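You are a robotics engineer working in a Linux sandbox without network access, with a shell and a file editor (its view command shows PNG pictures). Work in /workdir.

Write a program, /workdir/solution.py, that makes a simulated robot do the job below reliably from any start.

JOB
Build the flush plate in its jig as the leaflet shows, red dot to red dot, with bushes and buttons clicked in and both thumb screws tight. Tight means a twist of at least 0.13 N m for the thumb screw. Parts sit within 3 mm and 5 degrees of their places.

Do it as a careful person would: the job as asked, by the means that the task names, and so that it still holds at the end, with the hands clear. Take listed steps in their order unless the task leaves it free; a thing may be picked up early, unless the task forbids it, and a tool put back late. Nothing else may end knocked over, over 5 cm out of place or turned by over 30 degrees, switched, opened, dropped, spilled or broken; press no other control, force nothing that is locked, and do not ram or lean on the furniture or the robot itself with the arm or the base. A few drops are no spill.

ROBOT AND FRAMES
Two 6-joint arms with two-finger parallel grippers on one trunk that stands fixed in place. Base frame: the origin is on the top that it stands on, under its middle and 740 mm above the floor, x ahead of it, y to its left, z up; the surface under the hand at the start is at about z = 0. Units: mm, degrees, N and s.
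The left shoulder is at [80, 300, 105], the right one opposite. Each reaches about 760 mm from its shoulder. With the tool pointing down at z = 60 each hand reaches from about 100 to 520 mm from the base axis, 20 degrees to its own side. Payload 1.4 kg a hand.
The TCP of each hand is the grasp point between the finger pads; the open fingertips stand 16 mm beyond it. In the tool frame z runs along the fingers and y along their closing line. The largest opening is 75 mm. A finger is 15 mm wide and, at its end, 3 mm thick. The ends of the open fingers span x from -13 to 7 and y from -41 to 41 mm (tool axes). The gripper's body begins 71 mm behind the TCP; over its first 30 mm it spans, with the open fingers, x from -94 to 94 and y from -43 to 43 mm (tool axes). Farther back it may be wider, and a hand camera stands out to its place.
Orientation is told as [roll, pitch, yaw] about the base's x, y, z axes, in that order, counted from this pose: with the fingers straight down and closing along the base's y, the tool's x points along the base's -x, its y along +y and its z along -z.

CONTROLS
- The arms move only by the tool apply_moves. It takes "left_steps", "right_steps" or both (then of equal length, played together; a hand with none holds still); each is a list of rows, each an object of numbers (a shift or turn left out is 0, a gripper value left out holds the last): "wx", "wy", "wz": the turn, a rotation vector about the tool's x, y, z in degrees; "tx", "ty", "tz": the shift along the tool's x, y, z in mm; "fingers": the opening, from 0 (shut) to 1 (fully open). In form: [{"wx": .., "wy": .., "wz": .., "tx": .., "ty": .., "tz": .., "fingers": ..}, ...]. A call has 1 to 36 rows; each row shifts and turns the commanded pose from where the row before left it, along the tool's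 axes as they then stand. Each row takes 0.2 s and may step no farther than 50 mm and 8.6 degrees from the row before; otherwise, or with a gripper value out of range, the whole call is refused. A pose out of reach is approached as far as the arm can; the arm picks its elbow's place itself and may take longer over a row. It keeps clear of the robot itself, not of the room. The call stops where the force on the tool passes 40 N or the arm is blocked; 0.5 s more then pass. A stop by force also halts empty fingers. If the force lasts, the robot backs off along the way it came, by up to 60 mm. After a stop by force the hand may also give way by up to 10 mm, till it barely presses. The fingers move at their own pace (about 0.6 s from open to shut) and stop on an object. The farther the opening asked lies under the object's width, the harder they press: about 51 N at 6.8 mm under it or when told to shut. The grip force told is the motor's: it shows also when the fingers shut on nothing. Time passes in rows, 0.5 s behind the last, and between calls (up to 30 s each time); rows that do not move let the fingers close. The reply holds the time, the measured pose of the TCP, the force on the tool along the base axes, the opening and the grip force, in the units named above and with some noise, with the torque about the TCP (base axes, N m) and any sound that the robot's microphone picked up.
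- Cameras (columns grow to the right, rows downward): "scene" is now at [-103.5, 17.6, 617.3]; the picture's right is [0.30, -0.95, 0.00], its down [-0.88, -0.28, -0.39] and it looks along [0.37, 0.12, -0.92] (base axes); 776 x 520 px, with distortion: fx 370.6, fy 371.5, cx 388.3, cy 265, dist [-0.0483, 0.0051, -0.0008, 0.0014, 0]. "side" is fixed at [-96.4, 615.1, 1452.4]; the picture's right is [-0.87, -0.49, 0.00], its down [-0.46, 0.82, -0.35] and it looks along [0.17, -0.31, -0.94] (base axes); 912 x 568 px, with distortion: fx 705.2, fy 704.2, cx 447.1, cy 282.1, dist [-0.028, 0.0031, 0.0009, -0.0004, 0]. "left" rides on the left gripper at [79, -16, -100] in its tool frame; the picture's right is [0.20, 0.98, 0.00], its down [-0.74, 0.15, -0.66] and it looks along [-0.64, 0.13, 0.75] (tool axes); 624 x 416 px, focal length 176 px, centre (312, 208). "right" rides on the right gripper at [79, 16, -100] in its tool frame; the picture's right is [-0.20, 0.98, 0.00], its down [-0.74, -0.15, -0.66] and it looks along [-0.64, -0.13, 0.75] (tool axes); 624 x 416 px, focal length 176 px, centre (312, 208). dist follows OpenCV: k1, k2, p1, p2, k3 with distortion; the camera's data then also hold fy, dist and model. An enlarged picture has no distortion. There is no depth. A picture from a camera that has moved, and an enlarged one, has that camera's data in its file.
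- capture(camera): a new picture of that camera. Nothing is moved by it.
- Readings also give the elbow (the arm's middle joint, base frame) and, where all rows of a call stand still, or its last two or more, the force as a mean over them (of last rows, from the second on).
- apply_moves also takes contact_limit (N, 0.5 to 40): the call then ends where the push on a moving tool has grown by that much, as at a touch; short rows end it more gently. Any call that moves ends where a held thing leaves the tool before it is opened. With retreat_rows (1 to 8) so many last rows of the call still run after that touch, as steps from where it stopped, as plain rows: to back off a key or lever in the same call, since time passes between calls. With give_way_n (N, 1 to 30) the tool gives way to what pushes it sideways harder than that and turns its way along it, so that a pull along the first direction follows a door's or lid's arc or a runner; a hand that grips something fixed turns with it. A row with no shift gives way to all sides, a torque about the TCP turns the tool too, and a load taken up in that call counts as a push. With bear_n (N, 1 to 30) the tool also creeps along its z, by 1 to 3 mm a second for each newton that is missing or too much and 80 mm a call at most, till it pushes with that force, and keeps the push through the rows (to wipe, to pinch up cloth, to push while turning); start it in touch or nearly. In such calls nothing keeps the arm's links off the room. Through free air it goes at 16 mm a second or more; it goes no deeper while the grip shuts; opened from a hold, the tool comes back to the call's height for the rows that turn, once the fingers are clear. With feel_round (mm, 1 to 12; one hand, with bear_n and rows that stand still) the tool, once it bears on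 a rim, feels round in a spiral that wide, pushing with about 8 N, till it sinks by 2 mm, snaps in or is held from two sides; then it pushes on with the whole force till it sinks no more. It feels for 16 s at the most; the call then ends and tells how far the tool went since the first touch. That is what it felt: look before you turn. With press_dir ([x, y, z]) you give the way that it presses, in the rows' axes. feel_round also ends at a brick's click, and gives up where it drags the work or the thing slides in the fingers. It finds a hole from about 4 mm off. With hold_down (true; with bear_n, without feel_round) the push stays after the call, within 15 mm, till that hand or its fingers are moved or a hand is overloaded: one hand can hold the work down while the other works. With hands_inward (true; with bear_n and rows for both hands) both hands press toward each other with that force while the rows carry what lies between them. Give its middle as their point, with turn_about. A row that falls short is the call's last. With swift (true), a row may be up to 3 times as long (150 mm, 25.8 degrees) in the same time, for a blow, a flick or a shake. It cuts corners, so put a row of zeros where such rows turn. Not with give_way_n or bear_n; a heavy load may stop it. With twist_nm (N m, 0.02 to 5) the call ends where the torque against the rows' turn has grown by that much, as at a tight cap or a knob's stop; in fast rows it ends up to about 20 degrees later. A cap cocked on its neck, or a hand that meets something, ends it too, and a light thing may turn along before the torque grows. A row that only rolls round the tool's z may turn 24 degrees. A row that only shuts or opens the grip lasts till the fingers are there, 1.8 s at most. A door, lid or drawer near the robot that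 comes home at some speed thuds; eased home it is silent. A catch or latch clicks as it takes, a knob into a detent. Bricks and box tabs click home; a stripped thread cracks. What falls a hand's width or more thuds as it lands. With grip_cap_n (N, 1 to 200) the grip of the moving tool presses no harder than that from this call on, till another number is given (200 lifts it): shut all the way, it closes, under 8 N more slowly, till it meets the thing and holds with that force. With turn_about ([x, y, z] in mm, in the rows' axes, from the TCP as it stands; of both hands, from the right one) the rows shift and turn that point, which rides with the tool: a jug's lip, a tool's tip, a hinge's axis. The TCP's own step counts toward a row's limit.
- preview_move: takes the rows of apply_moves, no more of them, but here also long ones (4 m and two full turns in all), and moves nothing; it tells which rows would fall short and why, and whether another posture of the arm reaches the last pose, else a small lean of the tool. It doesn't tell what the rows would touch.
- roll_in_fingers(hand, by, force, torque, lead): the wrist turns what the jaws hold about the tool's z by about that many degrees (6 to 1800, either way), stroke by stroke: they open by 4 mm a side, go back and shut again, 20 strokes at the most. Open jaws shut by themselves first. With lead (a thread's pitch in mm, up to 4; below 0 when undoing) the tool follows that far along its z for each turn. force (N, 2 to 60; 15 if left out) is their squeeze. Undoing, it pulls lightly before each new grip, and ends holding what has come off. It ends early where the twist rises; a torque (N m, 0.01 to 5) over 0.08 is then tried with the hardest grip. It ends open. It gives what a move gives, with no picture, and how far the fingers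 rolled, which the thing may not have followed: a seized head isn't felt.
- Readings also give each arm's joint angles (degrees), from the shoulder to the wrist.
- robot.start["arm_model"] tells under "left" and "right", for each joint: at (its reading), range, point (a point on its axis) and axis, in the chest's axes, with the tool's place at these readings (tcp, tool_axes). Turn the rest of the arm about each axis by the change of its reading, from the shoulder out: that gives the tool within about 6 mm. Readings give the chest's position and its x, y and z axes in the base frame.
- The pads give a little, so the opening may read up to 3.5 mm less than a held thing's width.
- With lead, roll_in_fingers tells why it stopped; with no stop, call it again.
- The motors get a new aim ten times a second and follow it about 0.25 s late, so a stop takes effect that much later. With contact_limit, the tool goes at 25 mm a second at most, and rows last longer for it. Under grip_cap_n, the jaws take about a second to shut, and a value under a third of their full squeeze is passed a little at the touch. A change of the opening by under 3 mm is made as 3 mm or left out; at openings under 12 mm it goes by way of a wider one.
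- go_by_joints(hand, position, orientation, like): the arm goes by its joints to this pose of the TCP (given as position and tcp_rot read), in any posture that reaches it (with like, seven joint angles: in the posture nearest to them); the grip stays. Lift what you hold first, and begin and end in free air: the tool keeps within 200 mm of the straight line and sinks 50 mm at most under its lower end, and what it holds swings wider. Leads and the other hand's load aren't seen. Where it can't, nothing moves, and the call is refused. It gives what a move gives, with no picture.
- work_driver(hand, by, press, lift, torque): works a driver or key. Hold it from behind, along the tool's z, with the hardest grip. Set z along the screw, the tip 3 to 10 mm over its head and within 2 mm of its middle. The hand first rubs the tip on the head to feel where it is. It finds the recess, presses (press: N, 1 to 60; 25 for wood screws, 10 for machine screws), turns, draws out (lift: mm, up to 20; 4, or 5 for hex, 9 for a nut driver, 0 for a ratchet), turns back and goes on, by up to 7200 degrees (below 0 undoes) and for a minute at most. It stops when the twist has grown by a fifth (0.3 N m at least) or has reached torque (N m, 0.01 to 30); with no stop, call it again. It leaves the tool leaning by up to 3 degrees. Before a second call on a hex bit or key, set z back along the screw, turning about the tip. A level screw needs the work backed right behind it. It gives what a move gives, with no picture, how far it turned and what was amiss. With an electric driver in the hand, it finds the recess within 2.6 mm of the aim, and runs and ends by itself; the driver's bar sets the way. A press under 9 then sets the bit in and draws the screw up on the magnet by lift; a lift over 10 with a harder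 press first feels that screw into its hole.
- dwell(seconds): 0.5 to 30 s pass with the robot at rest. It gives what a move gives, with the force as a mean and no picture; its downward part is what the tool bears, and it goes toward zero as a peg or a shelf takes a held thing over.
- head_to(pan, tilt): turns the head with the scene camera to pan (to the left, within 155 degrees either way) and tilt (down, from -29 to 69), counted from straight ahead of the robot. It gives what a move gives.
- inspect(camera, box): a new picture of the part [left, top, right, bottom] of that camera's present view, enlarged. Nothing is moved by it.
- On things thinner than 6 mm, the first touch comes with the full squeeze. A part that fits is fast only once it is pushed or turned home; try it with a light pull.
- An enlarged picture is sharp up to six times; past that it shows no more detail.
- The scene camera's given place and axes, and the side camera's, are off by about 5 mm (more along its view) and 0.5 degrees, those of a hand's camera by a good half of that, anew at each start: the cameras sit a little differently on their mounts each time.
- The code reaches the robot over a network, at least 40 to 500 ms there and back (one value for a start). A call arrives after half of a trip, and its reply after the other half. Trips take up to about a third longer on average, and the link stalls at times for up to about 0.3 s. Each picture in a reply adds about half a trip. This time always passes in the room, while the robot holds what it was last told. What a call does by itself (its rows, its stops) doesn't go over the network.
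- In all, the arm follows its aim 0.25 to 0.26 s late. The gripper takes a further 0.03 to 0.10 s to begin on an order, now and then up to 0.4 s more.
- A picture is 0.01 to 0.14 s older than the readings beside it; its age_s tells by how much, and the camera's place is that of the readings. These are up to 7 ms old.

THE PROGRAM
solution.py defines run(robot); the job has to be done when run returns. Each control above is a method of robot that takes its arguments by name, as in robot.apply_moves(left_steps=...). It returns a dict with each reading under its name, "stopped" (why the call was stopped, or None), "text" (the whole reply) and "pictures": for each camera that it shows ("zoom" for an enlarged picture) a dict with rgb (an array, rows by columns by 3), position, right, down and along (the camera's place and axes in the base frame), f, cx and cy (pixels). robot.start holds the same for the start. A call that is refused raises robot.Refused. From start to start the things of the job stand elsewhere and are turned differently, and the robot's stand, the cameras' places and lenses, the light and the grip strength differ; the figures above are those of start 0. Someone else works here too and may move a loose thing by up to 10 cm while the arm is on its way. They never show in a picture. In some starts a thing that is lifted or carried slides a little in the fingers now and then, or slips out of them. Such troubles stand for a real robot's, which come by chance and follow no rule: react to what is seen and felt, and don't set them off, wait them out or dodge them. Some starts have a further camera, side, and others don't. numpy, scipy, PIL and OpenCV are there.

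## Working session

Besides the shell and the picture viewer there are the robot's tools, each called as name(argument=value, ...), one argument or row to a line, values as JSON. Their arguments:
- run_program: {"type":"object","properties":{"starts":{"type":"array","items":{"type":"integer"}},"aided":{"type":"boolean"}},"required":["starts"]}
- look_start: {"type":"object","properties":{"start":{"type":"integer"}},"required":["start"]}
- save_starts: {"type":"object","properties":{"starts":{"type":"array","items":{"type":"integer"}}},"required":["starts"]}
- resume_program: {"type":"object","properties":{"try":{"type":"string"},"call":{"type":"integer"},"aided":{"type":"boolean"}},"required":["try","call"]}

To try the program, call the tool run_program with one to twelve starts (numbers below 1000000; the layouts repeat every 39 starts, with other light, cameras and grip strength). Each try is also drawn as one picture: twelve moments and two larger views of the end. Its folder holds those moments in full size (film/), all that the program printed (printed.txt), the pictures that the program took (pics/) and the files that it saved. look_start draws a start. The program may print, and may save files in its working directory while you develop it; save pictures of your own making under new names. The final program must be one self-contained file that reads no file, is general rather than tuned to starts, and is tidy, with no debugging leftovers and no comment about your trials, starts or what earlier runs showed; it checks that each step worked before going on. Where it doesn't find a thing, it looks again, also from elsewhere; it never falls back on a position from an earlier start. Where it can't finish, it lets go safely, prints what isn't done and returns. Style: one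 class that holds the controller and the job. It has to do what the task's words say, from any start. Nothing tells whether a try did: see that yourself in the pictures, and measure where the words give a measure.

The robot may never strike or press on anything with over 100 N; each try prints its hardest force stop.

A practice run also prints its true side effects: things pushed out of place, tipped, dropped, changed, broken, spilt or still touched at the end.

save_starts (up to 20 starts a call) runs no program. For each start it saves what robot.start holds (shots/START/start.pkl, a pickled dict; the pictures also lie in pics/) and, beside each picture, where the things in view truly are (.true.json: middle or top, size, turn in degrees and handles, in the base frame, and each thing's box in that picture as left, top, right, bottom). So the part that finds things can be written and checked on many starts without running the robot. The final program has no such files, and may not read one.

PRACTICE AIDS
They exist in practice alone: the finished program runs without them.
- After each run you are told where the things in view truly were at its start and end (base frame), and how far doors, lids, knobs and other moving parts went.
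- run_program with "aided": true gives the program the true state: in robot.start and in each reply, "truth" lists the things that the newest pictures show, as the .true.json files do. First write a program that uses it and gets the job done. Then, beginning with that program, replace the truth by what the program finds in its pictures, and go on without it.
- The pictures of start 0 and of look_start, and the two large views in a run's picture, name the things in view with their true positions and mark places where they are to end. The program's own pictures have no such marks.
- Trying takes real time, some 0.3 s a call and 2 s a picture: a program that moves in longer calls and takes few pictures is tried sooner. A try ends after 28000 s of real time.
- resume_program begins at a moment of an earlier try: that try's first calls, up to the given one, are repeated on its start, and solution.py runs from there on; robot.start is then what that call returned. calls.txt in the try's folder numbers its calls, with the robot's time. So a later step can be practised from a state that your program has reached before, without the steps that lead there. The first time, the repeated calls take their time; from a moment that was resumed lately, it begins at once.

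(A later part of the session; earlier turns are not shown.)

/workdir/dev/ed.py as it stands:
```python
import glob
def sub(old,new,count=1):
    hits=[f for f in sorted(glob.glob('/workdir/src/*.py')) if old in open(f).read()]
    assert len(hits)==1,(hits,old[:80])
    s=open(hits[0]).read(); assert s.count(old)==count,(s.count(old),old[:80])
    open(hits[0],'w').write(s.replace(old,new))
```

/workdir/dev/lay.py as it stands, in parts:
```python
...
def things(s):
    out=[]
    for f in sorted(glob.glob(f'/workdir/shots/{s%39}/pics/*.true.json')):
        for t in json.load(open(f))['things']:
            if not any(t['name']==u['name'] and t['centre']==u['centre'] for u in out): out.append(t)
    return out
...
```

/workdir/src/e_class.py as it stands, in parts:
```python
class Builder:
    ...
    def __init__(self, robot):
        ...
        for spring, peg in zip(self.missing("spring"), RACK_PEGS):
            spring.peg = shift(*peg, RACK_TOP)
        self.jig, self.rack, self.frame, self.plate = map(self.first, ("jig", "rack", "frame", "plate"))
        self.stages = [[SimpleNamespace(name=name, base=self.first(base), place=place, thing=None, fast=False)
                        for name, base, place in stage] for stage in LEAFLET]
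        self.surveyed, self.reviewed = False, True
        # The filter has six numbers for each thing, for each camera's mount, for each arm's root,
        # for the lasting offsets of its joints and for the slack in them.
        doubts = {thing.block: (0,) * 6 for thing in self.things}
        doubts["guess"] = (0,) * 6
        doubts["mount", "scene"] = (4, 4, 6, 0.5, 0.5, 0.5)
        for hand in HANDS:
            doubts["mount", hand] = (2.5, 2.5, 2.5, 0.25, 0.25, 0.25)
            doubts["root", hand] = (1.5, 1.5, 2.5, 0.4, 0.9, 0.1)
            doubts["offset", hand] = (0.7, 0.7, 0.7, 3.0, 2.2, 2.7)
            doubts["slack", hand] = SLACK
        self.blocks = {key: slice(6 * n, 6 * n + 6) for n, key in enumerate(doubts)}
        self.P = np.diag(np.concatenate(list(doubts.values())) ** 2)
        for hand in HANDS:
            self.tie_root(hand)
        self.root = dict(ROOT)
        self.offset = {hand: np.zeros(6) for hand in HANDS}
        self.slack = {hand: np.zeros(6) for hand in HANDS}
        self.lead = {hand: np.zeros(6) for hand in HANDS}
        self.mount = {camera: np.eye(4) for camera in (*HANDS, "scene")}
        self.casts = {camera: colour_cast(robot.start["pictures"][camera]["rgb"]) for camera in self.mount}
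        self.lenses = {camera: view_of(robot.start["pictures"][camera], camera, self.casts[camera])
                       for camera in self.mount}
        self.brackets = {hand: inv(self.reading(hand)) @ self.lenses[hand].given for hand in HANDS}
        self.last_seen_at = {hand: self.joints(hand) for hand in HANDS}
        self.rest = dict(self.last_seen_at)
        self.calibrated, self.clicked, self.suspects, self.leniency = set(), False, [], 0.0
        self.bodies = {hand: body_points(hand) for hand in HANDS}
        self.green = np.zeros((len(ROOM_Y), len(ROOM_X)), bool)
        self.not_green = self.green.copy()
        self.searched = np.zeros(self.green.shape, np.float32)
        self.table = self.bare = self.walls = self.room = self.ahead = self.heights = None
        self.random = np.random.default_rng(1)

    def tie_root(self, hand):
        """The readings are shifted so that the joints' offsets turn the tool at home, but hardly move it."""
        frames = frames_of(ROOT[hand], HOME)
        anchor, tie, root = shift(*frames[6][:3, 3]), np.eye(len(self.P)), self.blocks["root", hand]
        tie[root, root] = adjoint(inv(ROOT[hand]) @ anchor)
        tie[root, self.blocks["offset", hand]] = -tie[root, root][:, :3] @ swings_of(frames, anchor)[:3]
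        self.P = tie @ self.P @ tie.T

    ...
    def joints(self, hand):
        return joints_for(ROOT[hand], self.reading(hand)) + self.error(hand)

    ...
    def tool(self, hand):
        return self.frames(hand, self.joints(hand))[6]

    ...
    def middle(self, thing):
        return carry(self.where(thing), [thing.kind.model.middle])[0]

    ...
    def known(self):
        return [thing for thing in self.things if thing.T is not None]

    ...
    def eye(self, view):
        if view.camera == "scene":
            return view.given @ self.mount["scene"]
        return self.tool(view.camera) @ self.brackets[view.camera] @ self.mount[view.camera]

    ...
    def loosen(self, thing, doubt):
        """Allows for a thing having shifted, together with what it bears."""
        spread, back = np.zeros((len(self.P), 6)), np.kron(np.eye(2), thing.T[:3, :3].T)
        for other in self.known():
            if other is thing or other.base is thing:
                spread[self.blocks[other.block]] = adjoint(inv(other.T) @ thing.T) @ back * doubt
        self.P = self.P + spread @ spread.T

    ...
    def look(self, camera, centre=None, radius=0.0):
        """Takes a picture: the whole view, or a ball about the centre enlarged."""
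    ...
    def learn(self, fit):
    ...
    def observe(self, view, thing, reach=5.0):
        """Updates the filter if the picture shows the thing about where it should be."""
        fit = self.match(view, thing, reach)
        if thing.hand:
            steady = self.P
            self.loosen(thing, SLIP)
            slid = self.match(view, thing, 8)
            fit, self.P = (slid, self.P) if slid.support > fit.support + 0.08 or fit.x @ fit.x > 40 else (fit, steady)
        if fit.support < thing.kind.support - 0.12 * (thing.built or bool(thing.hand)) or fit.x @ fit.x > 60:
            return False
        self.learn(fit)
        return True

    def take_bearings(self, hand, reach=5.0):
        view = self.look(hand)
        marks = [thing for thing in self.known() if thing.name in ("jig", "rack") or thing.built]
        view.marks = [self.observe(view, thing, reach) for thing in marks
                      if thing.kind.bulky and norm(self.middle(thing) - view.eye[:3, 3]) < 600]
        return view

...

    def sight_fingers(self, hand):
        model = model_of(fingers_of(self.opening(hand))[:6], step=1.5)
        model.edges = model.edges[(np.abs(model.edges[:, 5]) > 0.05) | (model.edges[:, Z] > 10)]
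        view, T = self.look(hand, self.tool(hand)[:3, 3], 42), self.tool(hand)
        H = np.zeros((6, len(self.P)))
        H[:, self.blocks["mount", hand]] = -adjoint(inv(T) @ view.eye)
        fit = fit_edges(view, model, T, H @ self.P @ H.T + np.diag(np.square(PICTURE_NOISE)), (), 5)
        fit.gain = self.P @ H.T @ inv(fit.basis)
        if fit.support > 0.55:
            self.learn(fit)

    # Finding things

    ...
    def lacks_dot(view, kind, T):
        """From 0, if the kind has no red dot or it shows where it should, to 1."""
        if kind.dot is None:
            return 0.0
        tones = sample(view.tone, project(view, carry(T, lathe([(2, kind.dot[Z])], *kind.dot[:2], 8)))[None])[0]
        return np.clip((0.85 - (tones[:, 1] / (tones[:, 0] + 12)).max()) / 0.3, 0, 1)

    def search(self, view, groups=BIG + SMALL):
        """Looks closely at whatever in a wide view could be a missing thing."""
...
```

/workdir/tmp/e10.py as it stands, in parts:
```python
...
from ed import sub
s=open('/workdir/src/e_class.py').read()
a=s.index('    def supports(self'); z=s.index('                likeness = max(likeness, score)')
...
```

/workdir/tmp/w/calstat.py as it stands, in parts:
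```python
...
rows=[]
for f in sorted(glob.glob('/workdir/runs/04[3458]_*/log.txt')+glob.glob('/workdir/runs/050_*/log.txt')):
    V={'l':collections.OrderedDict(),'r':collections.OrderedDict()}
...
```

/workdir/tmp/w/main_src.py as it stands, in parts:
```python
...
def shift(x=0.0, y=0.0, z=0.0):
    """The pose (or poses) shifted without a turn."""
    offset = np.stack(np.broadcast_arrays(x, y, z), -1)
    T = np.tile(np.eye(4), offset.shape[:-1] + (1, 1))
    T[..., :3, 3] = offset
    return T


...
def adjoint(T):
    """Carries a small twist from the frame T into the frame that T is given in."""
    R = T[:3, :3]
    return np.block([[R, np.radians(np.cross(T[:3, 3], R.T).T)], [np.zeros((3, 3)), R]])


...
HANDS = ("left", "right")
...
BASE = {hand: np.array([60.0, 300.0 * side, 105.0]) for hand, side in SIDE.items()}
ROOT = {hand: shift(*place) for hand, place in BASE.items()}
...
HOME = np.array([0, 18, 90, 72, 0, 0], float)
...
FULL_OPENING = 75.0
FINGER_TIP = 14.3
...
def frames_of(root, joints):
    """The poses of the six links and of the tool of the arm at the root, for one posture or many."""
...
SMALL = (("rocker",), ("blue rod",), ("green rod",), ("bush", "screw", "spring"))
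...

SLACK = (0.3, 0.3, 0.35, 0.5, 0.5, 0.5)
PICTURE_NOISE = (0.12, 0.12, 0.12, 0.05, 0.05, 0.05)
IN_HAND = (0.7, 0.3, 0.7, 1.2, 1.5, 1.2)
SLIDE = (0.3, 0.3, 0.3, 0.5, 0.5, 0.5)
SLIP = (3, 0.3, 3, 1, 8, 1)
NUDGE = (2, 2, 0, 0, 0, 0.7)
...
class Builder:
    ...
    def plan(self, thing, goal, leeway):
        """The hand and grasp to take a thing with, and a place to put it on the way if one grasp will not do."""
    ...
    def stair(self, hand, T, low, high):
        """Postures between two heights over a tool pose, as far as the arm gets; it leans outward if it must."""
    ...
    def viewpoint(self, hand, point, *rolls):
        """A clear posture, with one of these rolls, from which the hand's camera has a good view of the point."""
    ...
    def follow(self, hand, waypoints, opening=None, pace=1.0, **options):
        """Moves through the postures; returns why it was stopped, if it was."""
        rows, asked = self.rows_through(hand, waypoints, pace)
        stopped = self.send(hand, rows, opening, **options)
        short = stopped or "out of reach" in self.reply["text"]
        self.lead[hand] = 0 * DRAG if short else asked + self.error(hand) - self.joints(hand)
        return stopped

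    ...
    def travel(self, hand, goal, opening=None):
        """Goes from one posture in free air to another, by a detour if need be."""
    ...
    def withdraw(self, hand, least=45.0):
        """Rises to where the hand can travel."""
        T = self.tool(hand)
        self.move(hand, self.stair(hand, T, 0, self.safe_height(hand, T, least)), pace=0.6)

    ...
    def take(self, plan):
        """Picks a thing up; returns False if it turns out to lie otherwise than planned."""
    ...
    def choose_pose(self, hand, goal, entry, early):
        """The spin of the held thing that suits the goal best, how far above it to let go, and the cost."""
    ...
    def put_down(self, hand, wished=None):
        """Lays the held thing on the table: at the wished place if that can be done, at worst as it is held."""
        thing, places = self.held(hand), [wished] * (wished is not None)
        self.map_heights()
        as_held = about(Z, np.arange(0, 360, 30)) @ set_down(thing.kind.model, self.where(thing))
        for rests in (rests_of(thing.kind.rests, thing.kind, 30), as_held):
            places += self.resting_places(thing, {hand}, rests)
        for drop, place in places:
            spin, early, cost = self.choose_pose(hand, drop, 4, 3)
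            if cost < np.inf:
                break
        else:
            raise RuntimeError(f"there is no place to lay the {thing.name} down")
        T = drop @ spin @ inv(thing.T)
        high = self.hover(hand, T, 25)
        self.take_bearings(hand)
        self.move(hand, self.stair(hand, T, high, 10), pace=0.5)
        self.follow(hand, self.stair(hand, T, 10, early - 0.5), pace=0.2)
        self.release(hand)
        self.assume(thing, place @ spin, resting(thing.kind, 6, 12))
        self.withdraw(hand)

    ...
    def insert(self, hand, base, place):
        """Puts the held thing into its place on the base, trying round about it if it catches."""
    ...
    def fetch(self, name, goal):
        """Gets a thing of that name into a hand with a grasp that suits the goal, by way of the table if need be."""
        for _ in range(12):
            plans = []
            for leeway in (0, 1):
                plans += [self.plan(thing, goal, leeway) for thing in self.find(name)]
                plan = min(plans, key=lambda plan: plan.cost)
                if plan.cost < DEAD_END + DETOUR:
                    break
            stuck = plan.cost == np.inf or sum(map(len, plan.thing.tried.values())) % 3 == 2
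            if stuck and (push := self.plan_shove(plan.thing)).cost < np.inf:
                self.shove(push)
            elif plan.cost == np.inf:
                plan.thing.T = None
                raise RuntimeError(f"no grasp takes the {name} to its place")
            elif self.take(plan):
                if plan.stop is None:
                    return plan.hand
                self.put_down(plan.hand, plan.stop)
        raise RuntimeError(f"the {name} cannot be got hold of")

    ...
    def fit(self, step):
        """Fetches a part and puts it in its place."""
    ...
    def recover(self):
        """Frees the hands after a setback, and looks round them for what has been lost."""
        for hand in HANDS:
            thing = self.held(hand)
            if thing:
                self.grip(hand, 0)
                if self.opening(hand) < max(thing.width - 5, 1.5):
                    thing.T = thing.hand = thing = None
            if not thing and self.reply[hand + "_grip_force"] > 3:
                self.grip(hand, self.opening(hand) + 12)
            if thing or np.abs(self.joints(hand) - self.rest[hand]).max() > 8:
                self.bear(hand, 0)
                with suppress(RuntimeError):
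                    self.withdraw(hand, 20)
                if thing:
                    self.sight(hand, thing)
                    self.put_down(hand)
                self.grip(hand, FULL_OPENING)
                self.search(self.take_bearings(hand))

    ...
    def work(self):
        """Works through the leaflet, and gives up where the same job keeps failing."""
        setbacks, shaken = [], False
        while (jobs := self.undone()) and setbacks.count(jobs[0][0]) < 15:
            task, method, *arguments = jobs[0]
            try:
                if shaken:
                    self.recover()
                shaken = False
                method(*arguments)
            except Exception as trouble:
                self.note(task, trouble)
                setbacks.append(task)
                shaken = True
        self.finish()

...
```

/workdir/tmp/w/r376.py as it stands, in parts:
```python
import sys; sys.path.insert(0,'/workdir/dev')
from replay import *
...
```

View /workdir/v/a367c.png

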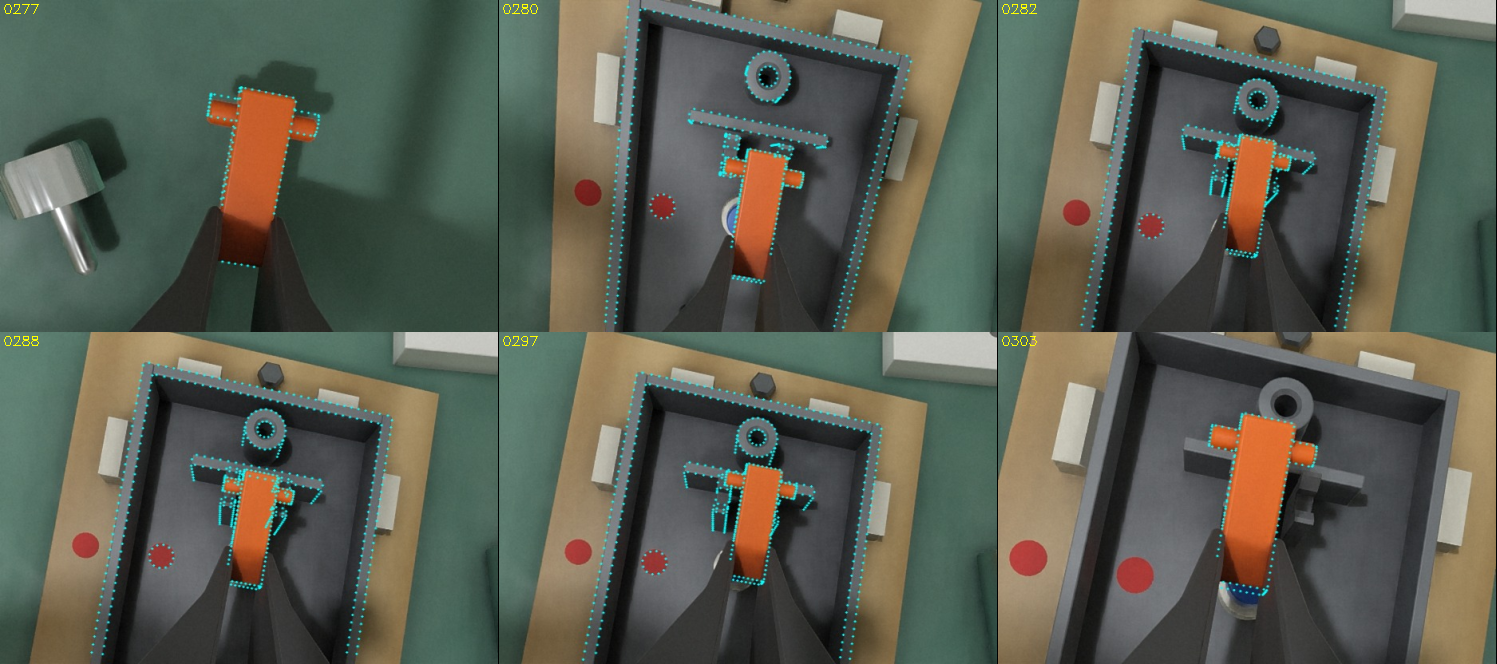

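```bash
cd /workdir; grep -H -A1 "SLID" runs/04[03458]_*/log.txt runs/03[6-9]_*/log.txt runs/050_*/log.txt | grep -v '^--' | sed 's#runs/##; s#/log.txt##' | paste - - | awk '{print}' | sed -E 's/\t[0-9a-z_]+-\[[^]]*\] see . / | /; s/ \[[-0-9. ]+\] tilt.*//' | cut -c1-190 | head -90
```

```text
040_start118:[ 278  371.7] SLID rocker 0.53 chi 5 -> 0.67 | rocker held OK sup 0.67 seen 0.81 chi 9.2 d [ 1.5  0.9  5.7 -2.7 -0.4  0.4]
040_start118:[ 303  406.7] SLID rocker 0.59 chi 10 -> 0.72 | rocker held OK sup 0.72 seen 0.80 chi 4.8 d [ 0.3 -0.6 -1.6  1.2 -8.8 -0.5]
040_start118:[ 333  442.8] SLID spring 0.64 chi 6 -> 0.72 | spring held OK sup 0.72 seen 0.64 chi 1.0 d [-1.3  0.4 -0.7  0.6  1.8  0.3]
040_start118:[ 409  535.2] SLID spring 0.57 chi 3 -> 0.66 | spring held OK sup 0.66 seen 0.68 chi 0.4 d [ 0.4  0.8  0.7  2.5 -2.1  0.2]
040_start119:[ 127  140.2] SLID frame 0.37 chi 17 -> 0.81 | frame held OK sup 0.81 seen 0.94 chi 3.0 d [ 0.1  0.4 -5.   1.8 -0.3 -0.1]
040_start120:[ 920 1019.6] SLID spring 0.69 chi 1 -> 0.77 | spring held OK sup 0.77 seen 0.97 chi 2.3 d [-2.7 -1.8  1.5 -3.3  5.7  0.2]
040_start123:[ 553  820.8] SLID rocker 0.64 chi 3 -> 0.80 | rocker held OK sup 0.80 seen 0.33 chi 2.1 d [-2.1 -0.4  1.8  0.4  3.8  0.1]
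040_start123:[ 678 1002.9] SLID rocker 0.67 chi 4 -> 0.88 | rocker held OK sup 0.88 seen 0.31 chi 1.7 d [-1.4 -0.5  1.2  0.3  2.7 -0.3]
040_start123:[ 800 1179.4] SLID rocker 0.77 chi 1 -> 0.85 | rocker held OK sup 0.85 seen 0.27 chi 0.8 d [ 0.2 -0.2 -0.4 -0.9 -0.2 -0.5]
040_start123:[ 855 1252.3] SLID spring 0.76 chi 6 -> 0.85 | spring held OK sup 0.85 seen 0.66 chi 0.6 d [-0.4 -0.1  0.7 -0.7 -0.9  0.6]
040_start123:[ 950 1366.9] SLID plate 0.81 chi 58 -> 0.82 | plate held OK sup 0.82 seen 0.91 chi 1.1 d [ 0.1  0.3 -2.9  0.  -0.   0.2]
040_start123:[1401 2266.4] SLID large button 0.56 chi 27 -> 0.78 | large button held OK sup 0.78 seen 0.86 chi 3.4 d [-0.6  0.  -4.8  1.1 -1.4 -0.1]
040_start126:[  99  150.3] SLID frame 0.38 chi 10 -> 0.81 | frame held OK sup 0.81 seen 0.94 chi 4.4 d [ 0.   0.3 -6.2  2.5  0.1  0.2]
040_start132:[  49   75.8] SLID frame 0.70 chi 16 -> 0.81 | frame held OK sup 0.81 seen 0.94 chi 0.7 d [-0.   0.1 -2.5  1.2  0.1  0. ]
040_start132:[ 151  196.2] SLID blue rod 0.80 chi 10 -> 0.93 | blue rod held OK sup 0.93 seen 0.69 chi 4.7 d [ 1.1  0.1  1.3 -3.  -7.  -0.9]
040_start132:[ 198  261.2] SLID green rod 0.80 chi 4 -> 0.92 | green rod held OK sup 0.92 seen 0.51 chi 1.5 d [ 0.2  0.4 -1.6 -0.3  1.8  0.4]
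040_start132:[ 706 1108.0] SLID large button 0.51 chi 9 -> 0.95 | large button held OK sup 0.95 seen 0.91 chi 1.8 d [ 0.2 -0.  -4.2 -0.   0.8  0. ]
040_start139:[ 185  250.7] SLID frame 0.32 chi 13 -> 0.45 | frame held OK sup 0.45 seen 0.93 chi 8.7 d [-0.  -0.2 -5.8  0.4  2.5  0.5]
040_start143:[  88  105.9] SLID frame 0.37 chi 5 -> 0.76 | frame held OK sup 0.76 seen 0.92 chi 3.9 d [ 0.1  0.8 -5.6  2.8 -0.6 -0.3]
040_start143:[ 985 1296.9] SLID rocker 0.77 chi 2 -> 0.86 | rocker held OK sup 0.86 seen 0.22 chi 1.6 d [ 1.8 -0.3 -1.4  0.1 -1.   0. ]
040_start143:[1063 1376.2] SLID spring 0.71 chi 6 -> 0.88 | spring held OK sup 0.88 seen 0.70 chi 5.0 d [-3.7 -0.6  3.5  0.   4.6  0.3]
040_start143:[1091 1407.3] SLID spring 0.79 chi 0 -> 0.88 | spring held OK sup 0.88 seen 0.72 chi 5.2 d [-2.  -0.2  1.4 -0.4  8.5  0.5]
040_start143:[1093 1409.5] SLID spring 0.59 chi 4 -> 0.69 | spring held OK sup 0.69 seen 0.68 chi 3.3 d [  0.2   0.    0.7   1.  -10.3  -0.2]
040_start150:[ 394  570.2] SLID green rod 0.17 chi 5 -> 0.27 | green rod held NO sup 0.27 seen 0.77 chi 5.4 d [ -0.1  -0.6   0.8   9.1 -14.8   0.4]
040_start150:[ 410  585.1] SLID green rod 0.18 chi 4 -> 0.52 | green rod held OK sup 0.52 seen 0.87 chi 30.1 d [-11.   -6.    6.4   2.8  11.7  -0.5]
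043_start195:[  96  160.0] SLID bush 0.72 chi 12 -> 0.80 | bush held OK sup 0.80 seen 0.63 chi 0.4 d [-0.1 -0.2  0.  -2.7  0.1  0.3]
043_start200:[  85  119.6] SLID bush 0.58 chi 6 -> 0.72 | bush held OK sup 0.72 seen 0.60 chi 1.0 d [ 1.2 -0.3 -1.2 -1.8 -3.8 -0.4]
043_start200:[ 421  574.5] SLID spring 0.63 chi 3 -> 0.73 | spring held OK sup 0.73 seen 0.72 chi 2.1 d [-1.4  1.  -2.5  1.6  3.1  0.4]
043_start202:[ 283  463.9] SLID rocker 0.62 chi 0 -> 0.72 | rocker held OK sup 0.72 seen 0.70 chi 0.3 d [-0.3  0.1  0.2  0.6 -2.4  0.1]
043_start205:[ 333  370.1] SLID rocker 0.72 chi 5 -> 0.92 | rocker held OK sup 0.92 seen 0.28 chi 0.7 d [-0.8 -0.1  1.1  0.3  5.7  0.3]
043_start205:[ 418  459.9] SLID spring 0.64 chi 1 -> 0.74 | spring held OK sup 0.74 seen 0.71 chi 2.4 d [ 0.3  0.2  0.2  3.  -6.   0.3]
043_start205:[ 442  487.3] SLID spring 0.65 chi 2 -> 0.73 | spring held OK sup 0.73 seen 0.67 chi 0.2 d [ 0.4  0.2 -0.3  1.6 -3.   0.1]
043_start206:[ 328  464.9] SLID rocker 0.79 chi 2 -> 0.93 | rocker held OK sup 0.93 seen 0.19 chi 1.3 d [ 2.8  0.1 -1.4 -0.9 -2.4 -0.7]
043_start206:[ 459  632.2] SLID spring 0.62 chi 13 -> 0.71 | spring held OK sup 0.71 seen 0.70 chi 3.3 d [ 2.7  1.8 -3.3 -1.  -1.3  0.1]
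043_start211:[ 281  338.1] SLID rocker 0.54 chi 0 -> 0.68 | rocker held OK sup 0.68 seen 0.75 chi 2.7 d [-1.3  0.1  1.3 -1.5  5.3 -0.4]
043_start217:[ 822 1205.2] SLID large button 0.60 chi 9 -> 0.79 | large button held OK sup 0.79 seen 0.88 chi 1.9 d [ 3.3 -0.   2.4  0.7 -0.2 -0. ]
043_start221:[ 456  543.5] SLID spring 0.61 chi 2 -> 0.72 | spring held OK sup 0.72 seen 0.64 chi 1.4 d [ 0.5  0.2 -0.4 -0.2 -2.   0.5]
043_start228:[ 234  290.9] SLID rocker 0.75 chi 1 -> 0.84 | rocker held OK sup 0.84 seen 0.32 chi 0.8 d [-1.6 -0.3  1.3 -0.   3.8  0.6]
043_start228:[ 259  320.5] SLID rocker 0.67 chi 25 -> 0.87 | rocker held OK sup 0.87 seen 0.31 chi 4.2 d [-2.1 -0.3  3.3  1.7  5.2  1.1]
043_start231:[ 358  487.7] SLID spring 0.67 chi 8 -> 0.75 | spring held OK sup 0.75 seen 0.59 chi 0.9 d [-0.7  0.8  2.6  2.6  2.6  0.1]
043_start231:[ 387  520.5] SLID spring 0.68 chi 1 -> 0.80 | spring held OK sup 0.80 seen 0.66 chi 0.2 d [ 0.2 -0.1  0.7  1.7  1.6 -0.3]
044_start234:[  93  117.9] SLID bush 0.60 chi 7 -> 0.69 | bush held OK sup 0.69 seen 0.59 chi 1.5 d [ 1.  -0.4 -0.7 -2.2 -3.2 -0.6]
044_start234:[ 324  377.4] SLID rocker 0.76 chi 0 -> 0.86 | rocker held OK sup 0.86 seen 0.28 chi 0.3 d [-0.6 -0.1  0.7  0.4  2.8  0.2]
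044_start234:[ 414  500.0] SLID rocker 0.64 chi 1 -> 0.78 | rocker held OK sup 0.78 seen 0.32 chi 1.4 d [-1.7 -0.5  1.4  0.4  3.9 -0.1]
044_start243:[ 539  740.9] SLID rocker 0.74 chi 2 -> 0.85 | rocker held OK sup 0.85 seen 0.76 chi 0.3 d [ 0.4  0.9 -1.3 -0.   0.1  0. ]
044_start243:[ 639  867.2] SLID spring 0.56 chi 3 -> 0.66 | spring held OK sup 0.66 seen 0.73 chi 3.1 d [-1.9 -0.2  1.8 -0.1  6.6  1.1]
044_start246:[ 614  769.5] SLID rocker 0.67 chi 2 -> 0.80 | rocker held OK sup 0.80 seen 0.37 chi 5.8 d [-1.8 -1.   5.4  0.8 -4.9 -0.7]
044_start246:[ 616  771.9] SLID rocker 0.71 chi 1 -> 0.84 | rocker held OK sup 0.84 seen 0.31 chi 3.9 d [-1.6  0.4 -1.8  0.1  7.7  1.2]
044_start247:[ 391  496.7] SLID spring 0.55 chi 5 -> 0.68 | spring held OK sup 0.68 seen 0.71 chi 0.7 d [ 1.5  0.8  0.7  1.7 -3.7  0.2]
044_start248:[ 281  346.4] SLID rocker 0.89 chi 10 -> 0.97 | rocker held OK sup 0.97 seen 0.16 chi 0.2 d [-0.  -0.  -0.2 -0.4  2.5 -0.2]
044_start251:[ 373  448.9] SLID spring 0.66 chi 2 -> 0.74 | spring held OK sup 0.74 seen 0.72 chi 3.0 d [ 1.3  2.5 -1.6  3.6 -2.3 -0.1]
044_start251:[ 794 1200.9] SLID large button 0.77 chi 2 -> 0.87 | large button held OK sup 0.87 seen 0.89 chi 0.2 d [ 0.6  0.  -1.1  0.3 -0.2  0. ]
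044_start252:[ 291  417.0] SLID spring 0.68 chi 2 -> 0.78 | spring held OK sup 0.78 seen 0.69 chi 2.1 d [ 1.6  0.  -2.3 -1.2  1.3 -0.4]
044_start252:[ 312  445.6] SLID spring 0.57 chi 8 -> 0.67 | spring held OK sup 0.67 seen 0.70 chi 1.1 d [ 0.9  0.9 -3.4 -0.  -0.8  0. ]
044_start252:[ 703 1217.5] SLID large button 0.34 chi 5 -> 0.53 | large button held OK sup 0.53 seen 0.94 chi 12.5 d [-7.2 -0.4 -6.  -1.   5.   2.3]
044_start254:[ 216  249.1] SLID green rod 0.73 chi 7 -> 0.88 | green rod held OK sup 0.88 seen 0.80 chi 4.4 d [-0.5 -0.   7.1  0.4 -5.4 -0.2]
044_start254:[ 219  256.0] SLID green rod 0.77 chi 5 -> 0.87 | green rod held OK sup 0.87 seen 0.81 chi 2.2 d [ 0.4  0.1  1.2  1.8 -2.7 -0.1]
044_start254:[ 286  339.7] SLID rocker 0.80 chi 5 -> 0.88 | rocker held OK sup 0.88 seen 0.33 chi 0.8 d [-1.7 -0.1 -0.2 -0.3  4.7 -0.7]
044_start255:[  85  100.4] SLID bush 0.59 chi 2 -> 0.68 | bush held OK sup 0.68 seen 0.65 chi 1.0 d [ 0.1  0.1  0.1  1.6 -2.4  0.4]
044_start255:[ 335  404.6] SLID spring 0.65 chi 2 -> 0.76 | spring held OK sup 0.76 seen 0.65 chi 0.9 d [-0.5 -0.7  1.7  0.8 -1.8  0.1]
044_start255:[ 411  491.4] SLID spring 0.61 chi 4 -> 0.75 | spring held OK sup 0.75 seen 0.68 chi 0.6 d [ 0.1 -0.2  0.6  2.3 -4.2  0.2]
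044_start257:[ 200  307.4] SLID green rod 0.65 chi 8 -> 0.90 | green rod held OK sup 0.90 seen 0.60 chi 0.8 d [-0.3  0.3 -0.5  0.3  3.9  0.4]
044_start259:[ 377  569.1] SLID spring 0.63 chi 1 -> 0.73 | spring held OK sup 0.73 seen 0.76 chi 0.7 d [-0.3  0.2 -0.4  2.2  1.2 -0.2]
044_start261:[ 348  493.4] SLID rocker 0.78 chi 0 -> 0.86 | rocker held OK sup 0.86 seen 0.31 chi 1.4 d [-2.3  0.6  2.   0.2  2.8 -0.2]
044_start261:[ 401  566.0] SLID spring 0.67 chi 6 -> 0.75 | spring held OK sup 0.75 seen 0.74 chi 2.0 d [-0.6 -0.3  1.3  0.4 -3.7 -0.1]
045_start282:[1011 1441.5] SLID large button 0.55 chi 2 -> 0.66 | large button held OK sup 0.66 seen 0.88 chi 1.2 d [ 2.4  0.3  0.4 -0.5  3.5  0.2]
045_start285:[ 313  387.8] SLID rocker 0.64 chi 1 -> 0.72 | rocker held OK sup 0.72 seen 0.69 chi 0.5 d [-0.5 -0.3  0.8  0.  -1.7 -0.6]
045_start285:[ 425  523.9] SLID spring 0.61 chi 2 -> 0.74 | spring held OK sup 0.74 seen 0.71 chi 3.3 d [-3.7  0.5 -1.8  1.1  5.2  0.3]
045_start291:[ 377  530.3] SLID spring 0.62 chi 3 -> 0.71 | spring held OK sup 0.71 seen 0.76 chi 1.5 d [ 0.7  1.7  1.7  4.4 -1.6  0.5]
045_start303:[ 305  399.4] SLID rocker 0.57 chi 2 -> 0.68 | rocker held OK sup 0.68 seen 0.66 chi 0.8 d [-1.1  0.1  1.7 -0.6 -3.2  0.3]
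045_start303:[ 361  464.5] SLID spring 0.68 chi 1 -> 0.76 | spring held OK sup 0.76 seen 0.65 chi 3.6 d [ 1.2 -0.5  2.7  1.4  3.4 -0.7]
045_start304:[ 404  568.8] SLID spring 0.63 chi 2 -> 0.72 | spring held OK sup 0.72 seen 0.75 chi 0.8 d [-0.1 -0.4  0.8  2.9  0.   0.2]
045_start307:[  68  100.2] SLID frame 0.39 chi 7 -> 0.81 | frame held OK sup 0.81 seen 0.94 chi 3.8 d [ 0.   0.7 -5.7  2.7  0.2  0. ]
045_start307:[ 258  325.6] SLID green rod 0.89 chi 1 -> 0.97 | green rod held OK sup 0.97 seen 0.61 chi 2.9 d [ 0.6 -0.5 -4.8 -0.2 -0.7  0.1]
045_start307:[ 385  491.3] SLID spring 0.65 chi 4 -> 0.76 | spring held OK sup 0.76 seen 0.68 chi 0.4 d [ 0.3  0.3 -0.4  3.2 -3.4  0.2]
045_start308:[ 137  256.3] SLID frame 0.57 chi 10 -> 0.80 | frame held OK sup 0.80 seen 0.94 chi 3.1 d [ 0.1 -2.2  4.9 -1.  -0.5 -0.1]
045_start308:[ 873 1545.2] SLID small button 0.38 chi 2 -> 0.67 | small button held OK sup 0.67 seen 0.87 chi 1.8 d [-0.6  0.3 -3.2 -0.  -3.5 -0.2]
045_start311:[ 381  479.9] SLID spring 0.62 chi 6 -> 0.75 | spring held OK sup 0.75 seen 0.67 chi 1.9 d [-1.8  0.7  0.9  2.7  5.4  0.8]
045_start311:[ 529  664.0] SLID screw 0.77 chi 3 -> 0.85 | screw held OK sup 0.85 seen 0.65 chi 3.3 d [ 0.1  0.  -0.3  0.5  2.9  0.2]
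045_start311:[ 787 1221.4] SLID small button 0.45 chi 12 -> 0.74 | small button held OK sup 0.74 seen 0.89 chi 3.3 d [ 1.3 -0.  -5.2 -0.4  1.4  0.4]
048_start352:[ 481  624.3] SLID plate 0.34 chi 12 -> 0.44 | plate held OK sup 0.44 seen 0.75 chi 18.7 d [ -5.   -0.4 -11.5  -2.2  -1.6   0.1]
048_start353:[ 387  520.5] SLID rocker 0.65 chi 2 -> 0.80 | rocker held OK sup 0.80 seen 0.26 chi 1.2 d [-0.9  0.1 -0.7  0.3  6.3 -0.6]
048_start356:[  53   75.2] SLID frame 0.51 chi 2 -> 0.73 | frame held OK sup 0.73 seen 0.93 chi 2.1 d [ 0.1 -0.6  4.4  0.8 -0.3 -0. ]
048_start356:[ 337  424.8] SLID rocker 0.61 chi 1 -> 0.70 | rocker held OK sup 0.70 seen 0.76 chi 0.7 d [ 1.2 -0.1 -0.2  0.7 -2.7  0.3]
048_start361:[ 760 1415.6] SLID small button 0.60 chi 33 -> 0.72 | small button held OK sup 0.72 seen 0.85 chi 1.8 d [-0.4 -0.  -4.3 -0.   3.3 -0.4]
038_start1:[  99  133.7] SLID bush 0.61 chi 15 -> 0.72 | bush held OK sup 0.72 seen 0.88 chi 1.8 d [-2.5  1.   1.   1.5  3.   0.3]
038_start1:[ 262  368.9] SLID blue rod 0.80 chi 1 -> 0.93 | blue rod held OK sup 0.93 seen 0.64 chi 1.8 d [ 0.7 -0.4 -0.9 -1.2 -3.9  0.8]
038_start1:[ 393  538.4] SLID rocker 0.77 chi 2 -> 0.90 | rocker held OK sup 0.90 seen 0.31 chi 1.2 d [-1.1 -0.1  1.2  0.8  3.3  0.4]
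038_start1:[ 508  669.3] SLID spring 0.82 chi 1 -> 0.95 | spring held OK sup 0.95 seen 0.67 chi 4.8 d [-2.5 -1.   1.9 -4.2 11.5  0.4]
038_start3:[ 185  248.1] SLID blue rod 0.77 chi 1 -> 0.90 | blue rod held OK sup 0.90 seen 0.61 chi 2.1 d [ 0.1 -0.1 -1.8  1.5  2.5 -0.1]
```

```bash
cd /workdir; rm -rf tmp/src_bak9; cp -r src tmp/src_bak9; cat > tmp/ed50.py <<'E'
import sys; sys.path.insert(0,'/workdir/dev')
from ed import sub
# slip pivots at the finger tips
sub('''        """Allows for a thing having shifted, together with what it bears."""
        spread, back = np.zeros((len(self.P), 6)), np.kron(np.eye(2), thing.T[:3, :3].T)
        for other in self.known():
            if other is thing or other.base is thing:
                spread[self.blocks[other.block]] = adjoint(inv(other.T) @ thing.T) @ back * doubt
''','''        """Allows for a thing having shifted, together with what it bears; a held one turns about the finger tips."""
        spread, pivot = np.zeros((len(self.P), 6)), shift(z=FINGER_TIP - 3) if thing.hand else shift(*thing.T[:3, 3])
        for other in self.known():
            if other is thing or other.base is thing:
                spread[self.blocks[other.block]] = adjoint(inv(other.T) @ pivot) * doubt
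''')
sub('SLIP = (3, 0.3, 3, 1, 8, 1)','SLIP = (3, 0.3, 3, 1, 4, 1)')
# set-down fallback
sub('''        for drop, place in places:
            spin, early, cost = self.choose_pose(hand, drop, 4, 3)
            if cost < np.inf:
                break
        else:
            raise RuntimeError(f"there is no place to lay the {thing.name} down")
        T = drop @ spin @ inv(thing.T)
''','''        for fall, (drop, place) in product((3, 12, 36), places):
            spin, early, cost = self.choose_pose(hand, drop, fall + 1, fall)
            if cost < np.inf:
                break
        else:
            raise RuntimeError(f"there is no place to lay the {thing.name} down")
        T = shift(z=early) @ drop @ spin @ inv(thing.T)
''')
sub("self.follow(hand, self.stair(hand, T, 10, early - 0.5), pace=0.2)","self.follow(hand, self.stair(hand, T, 10, -0.5), pace=0.2)")
sub("                    self.withdraw(hand, 20)\n","                    self.withdraw(hand, np.clip(150 - self.tool(hand)[Z, 3], 1, 20))\n")
# calibration
sub('''        doubts = {thing.block: (0,) * 6 for thing in self.things}
        doubts["guess"] = (0,) * 6
        doubts["mount", "scene"] = (4, 4, 6, 0.5, 0.5, 0.5)
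        for hand in HANDS:
            doubts["mount", hand] = (2.5, 2.5, 2.5, 0.25, 0.25, 0.25)
            doubts["root", hand] = (1.5, 1.5, 2.5, 0.4, 0.9, 0.1)
            doubts["offset", hand] = (0.7, 0.7, 0.7, 3.0, 2.2, 2.7)
            doubts["slack", hand] = SLACK
        self.blocks = {key: slice(6 * n, 6 * n + 6) for n, key in enumerate(doubts)}
        self.P = np.diag(np.concatenate(list(doubts.values())) ** 2)
        for hand in HANDS:
            self.tie_root(hand)
        self.root = dict(ROOT)
        self.offset = {hand: np.zeros(6) for hand in HANDS}
        self.slack = {hand: np.zeros(6) for hand in HANDS}
        self.lead = {hand: np.zeros(6) for hand in HANDS}
        self.mount = {camera: np.eye(4) for camera in (*HANDS, "scene")}
''','''        keys = [("mount", "scene"), *product(ARM_DOUBTS, HANDS), "guess", *(thing.block for thing in self.things)]
        self.blocks = {key: slice(6 * n, 6 * n + 6) for n, key in enumerate(keys)}
        self.P = np.diag(np.r_[HEAD_DOUBT, np.zeros(6 * len(keys) - 6)] ** 2)
        self.mount, self.root, self.offset, self.slack, self.calibrated = {"scene": np.eye(4)}, {}, {}, {}, set()
        for hand in HANDS:
            self.forget_arm(hand)
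        self.lead = {hand: np.zeros(6) for hand in HANDS}
''')
sub("        self.calibrated, self.clicked, self.suspects, self.leniency = set(), False, [], 0.0\n","        self.clicked, self.suspects, self.leniency = False, [], 0.0\n")
sub('''    def tie_root(self, hand):
        """The readings are shifted so that the joints' offsets turn the tool at home, but hardly move it."""
        frames = frames_of(ROOT[hand], HOME)
''','''    def forget_arm(self, hand):
        """Starts the estimates of an arm and its camera afresh, and doubts where they have put the bulky things."""
        self.calibrated.discard(hand)
        self.mount[hand], self.root[hand] = np.eye(4), ROOT[hand]
        self.offset[hand], self.slack[hand] = np.zeros((2, 6))
        for name, doubt in ARM_DOUBTS.items():
            block = self.blocks[name, hand]
            self.P[block] = self.P[:, block] = 0
            self.P[block, block] = np.diag(np.square(doubt))
        for thing in self.known():
            if thing.kind.bulky and not (thing.base or thing.hand):
                self.loosen(thing, NUDGE)
        # The readings are shifted so that the joints' offsets turn the tool at home, but hardly move it.
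        frames = frames_of(ROOT[hand], HOME)
''')
sub('''SLACK = (0.3, 0.3, 0.35, 0.5, 0.5, 0.5)
''','''# Standard deviations of twists, and of the angles of the six joints.
SLACK = (0.3, 0.3, 0.35, 0.5, 0.5, 0.5)
ARM_DOUBTS = dict(mount=(2.5, 2.5, 2.5, 0.25, 0.25, 0.25), root=(1.5, 1.5, 2.5, 0.4, 0.9, 0.1),
                  offset=(0.7, 0.7, 0.7, 3.0, 2.2, 2.7), slack=SLACK)
HEAD_DOUBT = (4, 4, 6, 0.5, 0.5, 0.5)
''')
sub('''        """Updates the filter if the picture shows the thing about where it should be."""
''','''        """Updates the filter if the picture shows the thing about where it should be; returns the support, or 0."""
''')
sub('''            return False
        self.learn(fit)
        return True
''','''            return 0.0
        self.learn(fit)
        return fit.support
''')
i=open('/workdir/src/e_class.py').read(); a=i.index('    def take_bearings'); b=i.index('    def sight_fingers')
sub(i[a:b],'''    def take_bearings(self, hand, reach=5.0, first=None):
        """Takes a wide view, and fits the bulky things that stay in place to it."""
        view = self.look(hand)
        marks = [thing for thing in self.known() if thing is first or thing.kind.bulky and self.stays(thing)]
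        view.support = max((self.observe(view, thing, reach) for thing in sorted(marks, key=lambda t: t is not first)
                            if norm(self.middle(thing) - view.eye[:3, 3]) < 600), default=0.0)
        return view

    def stays(self, thing):
        return thing.built or thing is self.jig or thing is self.rack

    def calibrate(self, hand):
        """Finds the camera's place from the fingers, and the joints' offsets from three views that fit well."""
        for attempt in range(8):
            marks = sorted((thing for thing in self.known() if thing.kind.bulky and not (thing.base or thing.hand)),
                           key=lambda thing: norm(self.middle(thing) - BASE[hand]) - 150 * self.stays(thing))
            if not marks:
                raise RuntimeError("nothing bulky has been found")
            mark, sighted = marks[attempt % min(len(marks), 3)], False
            for roll in np.array([0, 65, -65]) + self.random.uniform(-25, 25) * (attempt > 0):
                self.travel(hand, self.viewpoint(hand, self.middle(mark), roll), FULL_OPENING)
                sighted = sighted or self.sight_fingers(hand)
                view = self.take_bearings(hand, 20, mark)
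                if view.support < 0.76 - 0.03 * attempt:
                    break
                self.search(view, SMALL)
            else:
                self.calibrated.add(hand)
                return
            self.forget_arm(hand)
        raise RuntimeError(f"the {hand} camera does not find its bearings")

''')
sub('''        if fit.support > 0.55:
            self.learn(fit)
''','''        if fit.support > 0.55:
            self.learn(fit)
        return fit.support > 0.55
''')
sub('''        for _ in range(12):
            plans = []
''','''        misses = 0
        for _ in range(12):
            plans = []
''')
sub('''            elif self.take(plan):
                if plan.stop is None:
                    return plan.hand
                self.put_down(plan.hand, plan.stop)
''','''            elif not self.take(plan):
                misses += 1
                if misses % 4 == 0:
                    self.forget_arm(plan.hand)
            elif plan.stop is None:
                return plan.hand
            else:
                self.put_down(plan.hand, plan.stop)
''')
sub('''                if shaken:
                    self.recover()
                shaken = False
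''','''                if shaken:
                    self.recover()
                    for hand in HANDS if len(setbacks) % 4 == 0 else ():
                        self.forget_arm(hand)
                shaken = False
''')
sub('''        """Works through the leaflet, and gives up where the same job keeps failing."""''','''        """Works through the leaflet. Repeated setbacks renew the calibration; a job that keeps failing ends it."""''')
E
python3 tmp/ed50.py && cd tmp/w && python3 r367.py; cut -c1-200 log.txt | grep -v frame; python3 r376.py;  cut -c1-200 log.txt
```

```text
[ 264  369.9] see l jig  OK sup 0.91 seen 0.85 chi 3.0 d [-1.3  5.3  0.1  0.7  0.1 -0.1] [296.1 278.7  -0.2] tilt 0.1 yaw -90.1
[ 264  369.9] see l rack  NO sup 0.45 seen 0.79 chi 0.2 d [-0.1  0.1 -0.   0.1  0.  -0.1] [280.7 -46.1   0. ] tilt 0.2 yaw -90.3
[ 266  369.9] see l rocker  OK sup 0.70 seen 0.96 chi 4.8 d [ 1.1 -0.8  1.2  0.9 -0.2  0.3] [552.4  18.7   4.3] tilt 0.4 yaw 25.6
[ 270  369.9] see l rocker  OK sup 0.75 seen 1.00 chi 0.6 d [ 1.1 -0.5  1.6 -0.2 -0.1 -0. ] [552.5  18.7   4.3] tilt 0.4 yaw 25.6
[ 277  369.9] grasp [-0.2  1.9 -0.2  0.   0.4  0. ] [-32.3   0.    9.9 176.5  -0.   35.1]
[ 277  369.9] see l rocker held OK sup 0.60 seen 0.73 chi 2.3 d [-0.   0.1 -2.9 -0.1  0.5  0.2] [552.   20.8  20.8] tilt 1.0 yaw 25.8
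[ 279  369.9] see l jig  OK sup 0.84 seen 0.55 chi 4.2 d [-4.4  0.5 -0.2  0.   0.7  0.1] [296.1 278.8  -0.2] tilt 0.1 yaw -90.1
[ 279  369.9] see l rack  NO sup 0.00 seen 0.00 chi 0.0 d [0. 0. 0. 0. 0. 0.] [280.8 -46.1   0. ] tilt 0.2 yaw -90.3
[ 280  369.9] see l rocker held OK sup 0.61 seen 0.75 chi 2.2 d [-0.  -0.2 -2.4 -0.6  0.2 -0.4] [296.6 362.2  77.1] tilt 1.2 yaw 89.2
[ 280  369.9] in hand [-0.   0.2 -0.9 -0.7  0.7 -0.2] to place [-1.8 -0.8 32.1 -0.8  1.  -0.8]
[ 282  369.9] SLID rocker 0.60 chi 1 -> 0.71
[ 282  369.9] see l rocker held OK sup 0.71 seen 0.76 chi 6.0 d [-1.1  0.1  0.2 -1.4  7.6 -0.1] [296.5 364.8  61. ] tilt 9.5 yaw 90.6
[ 282  369.9] in hand [-1.2  0.2 -2.  -2.1  8.3 -0.3] to place [ 0.8 -0.7 16.  -1.1 -9.4  0.5]
[ 288  369.9] see l rocker held OK sup 0.73 seen 0.78 chi 6.1 d [ 0.1  0.   0.6 -0.3  4.2 -0.1] [296.1 362.2  58.1] tilt 7.6 yaw 89.8
[ 288  369.9] in hand [-1.   0.3 -1.8 -2.4 12.5 -0.4] to place [-1.8 -0.3 13.1  0.3 -7.5 -0.2]
[ 297  369.9] see l rocker held OK sup 0.64 seen 0.91 chi 2.9 d [-0.1 -0.1  0.4 -0.4  1.6 -0.5] [298.8 365.9  61. ] tilt 8.0 yaw 89.1
[ 297  369.9] in hand [-1.1  0.2 -1.8 -2.9 14.  -0.9] to place [ 1.9 -3.1 16.  -0.7 -7.9 -0.9]
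[ 303  369.9] see l rocker held OK sup 0.63 seen 0.83 chi 3.2 d [-0.4  0.1  1.6  0.   0.8  0.2] [290.8 366.7  72.5] tilt 8.7 yaw 90.8
[ 303  369.9] in hand [-1.1  0.2 -1.6 -2.8 14.8 -0.7] to place [ 2.8  5.  27.5  0.  -8.7  0.8]
[ 307  369.9] SLID rocker 0.60 chi 10 -> 0.71
[ 307  369.9] see l rocker held OK sup 0.71 seen 0.69 chi 4.7 d [ 0.2 -0.  -1.5  0.2  8.1 -0.1] [291.6 368.   91.1] tilt 0.7 yaw 90.8
[ 307  369.9] in hand [-1.3  0.  -4.  -2.5 22.9 -1. ] to place [ 4.1  4.2 46.1  0.2 -0.6  0.8]
[ 311  369.9] see l rocker held OK sup 0.59 seen 0.84 chi 0.4 d [-0.4  0.1  0.8  0.   0.3 -0. ] [291.5 369.1 112.1] tilt 0.5 yaw 91.0
[ 311  369.9] in hand [-1.3  0.1 -3.8 -2.5 23.2 -1.1] to place [ 5.2  4.3 67.2  0.2 -0.4  1. ]
[ 311  369.9] 36 [np.int64(0), np.int64(12), np.int64(14)]
[ 311  369.9] 36 [np.int64(0), np.int64(0), np.int64(12)]
[ 494  631.3]    offset [0. 0. 0. 0. 0. 0.] slack [0. 0. 0. 0. 0. 0.] mount [0. 0. 0. 0. 0. 0.] root [0. 0. 0. 0. 0. 0.] sd [0.7 0.7 0.7 3.  2.2 2.7]
[ 495  631.3] see l jig  OK sup 0.80 seen 0.60 chi 3.7 d [-14.8  -2.8  -5.2  -2.1   2.7   1.4] [ 295.9 -219.8   -0.1] tilt 0.1 yaw -90.0
[ 495  631.3] see l rack  OK sup 0.48 seen 0.76 chi 7.4 d [ 0.3  2.  -2.3 -0.1  0.4  0.3] [ 260.4 -550.4    0.1] tilt 0.1 yaw -85.1
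[ 495  631.3] see l frame  OK sup 0.43 seen 0.82 chi 8.2 d [-0.7  0.9  0.5 -0.6  0.1 -0.1] [ 296.8 -220.    17.2] tilt 0.0 yaw -90.0
[ 495  631.3]    offset [ 0.  -0.7 -0.2 -1.8 -1.1 -1.2] slack [ 0.1  0.  -0.1 -0.5  0.  -0.1] mount [ 1.9 -0.6  1.9 -0.2 -0.  -0. ] root [ -7.5   2.3 -14.    0.1  -1.7   0. ] sd [0.5 0.6 0.7 0.9 0.7 0
[ 497  631.3] see l jig  OK sup 0.66 seen 0.56 chi 5.0 d [ -6.2  -3.  -11.   -0.9   1.2   0.2] [ 295.9 -219.6   -0.1] tilt 0.1 yaw -90.0
[ 497  631.3] see l rack  OK sup 0.72 seen 1.02 chi 37.1 d [-2.9 -2.8  9.6  0.2 -1.5 -0.5] [ 261.1 -549.8    0.1] tilt 0.1 yaw -85.0
[ 497  631.3] see l frame  OK sup 0.45 seen 0.82 chi 31.8 d [-0.3  1.3  1.2 -0.1  0.1 -0.1] [ 297.2 -219.4   17.2] tilt 0.1 yaw -89.9
[ 497  631.3]    offset [ 0.7 -0.7 -0.1 -1.6 -0.6 -2. ] slack [-0.2 -0.2 -0.3  0.1  0.3  0.1] mount [-4.1 -5.4 -4.3 -0.4 -0.  -0.1] root [-6.3 -4.1 -9.2 -0.1 -1.   0. ] sd [0.4 0.6 0.7 0.8 0.6 0.5]
[ 499  631.3] see l jig  OK sup 0.50 seen 0.75 chi 7.6 d [-4.6 11.1  3.6  1.4  0.7  0.1] [ 296.2 -219.1   -0.1] tilt 0.1 yaw -89.9
[ 499  631.3] see l rack  NO sup 0.39 seen 0.34 chi 20.4 d [-0.5 -4.2  0.6  0.   0.  -0.5] [ 261.3 -549.6    0.1] tilt 0.1 yaw -85.0
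[ 499  631.3] see l frame  OK sup 0.34 seen 0.81 chi 5.6 d [ 0.3  0.8 -0.5 -0.4  0.1 -0. ] [ 297.2 -219.6   17.2] tilt 0.0 yaw -90.0
[ 499  631.3]    offset [ 0.6 -0.7 -0.1 -1.8 -1.  -1.7] slack [-0.2  0.1  0.1 -0.2 -0.5  0.6] mount [-6.2 -4.5 -2.3 -0.5  0.1  0.1] root [-7.1 -1.4 -9.8 -0.  -1.1  0. ] sd [0.4 0.5 0.7 0.8 0.6 0.5]
[ 501  631.3] see l jig  OK sup 0.52 seen 0.66 chi 7.7 d [ 1.2 -6.2 -0.4 -2.1  0.1  0. ] [ 296.  -219.5   -0.1] tilt 0.1 yaw -90.0
[ 501  631.3] see l frame  OK sup 0.34 seen 0.59 chi 4.5 d [ 0.7  0.  -1.4 -0.2  0.3 -0.1] [ 297.  -220.2   17.2] tilt 0.1 yaw -90.1
[ 501  631.3]    offset [ 1.1 -0.7 -0.3 -2.4 -1.6 -2.2] slack [ 0.  -0.3 -0.3 -0.6  0.2 -0. ] mount [-6.2 -3.9 -3.6 -0.5  0.1  0.1] root [-11.4  -3.2 -10.1   0.2  -1.3   0. ] sd [0.3 0.5 0.7 0.7 0.4 0
[ 502  631.3] see l plate  NO sup 0.31 seen 1.00 chi 4.3 d [ 2.1  1.  -3.   0.  -0.4  0.3] [532.1 152.1  -0. ] tilt 0.1 yaw -150.3
[ 502  631.3]    offset [ 1.1 -0.7 -0.3 -2.4 -1.6 -2.2] slack [ 0.  -0.3 -0.2 -0.5  0.2 -0. ] mount [-6.2 -3.9 -3.6 -0.5  0.1  0.1] root [-11.4  -3.2 -10.1   0.2  -1.3   0. ] sd [0.3 0.5 0.7 0.7 0.4 0
[ 502  723.2] later in 050
[ 502  723.2]    offset [ 0.  -1.7 -1.3 -0.2 -1.  -1.5] slack [-0. -0. -0. -0. -0. -0.] mount [-0.8 -2.5  4.9 -0.4 -0.   0.1] root [ -6.5   2.6 -20.7   0.1  -0.8   0. ] sd [0.2 0.4 0.5 0.6 0.4 0.4]
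```

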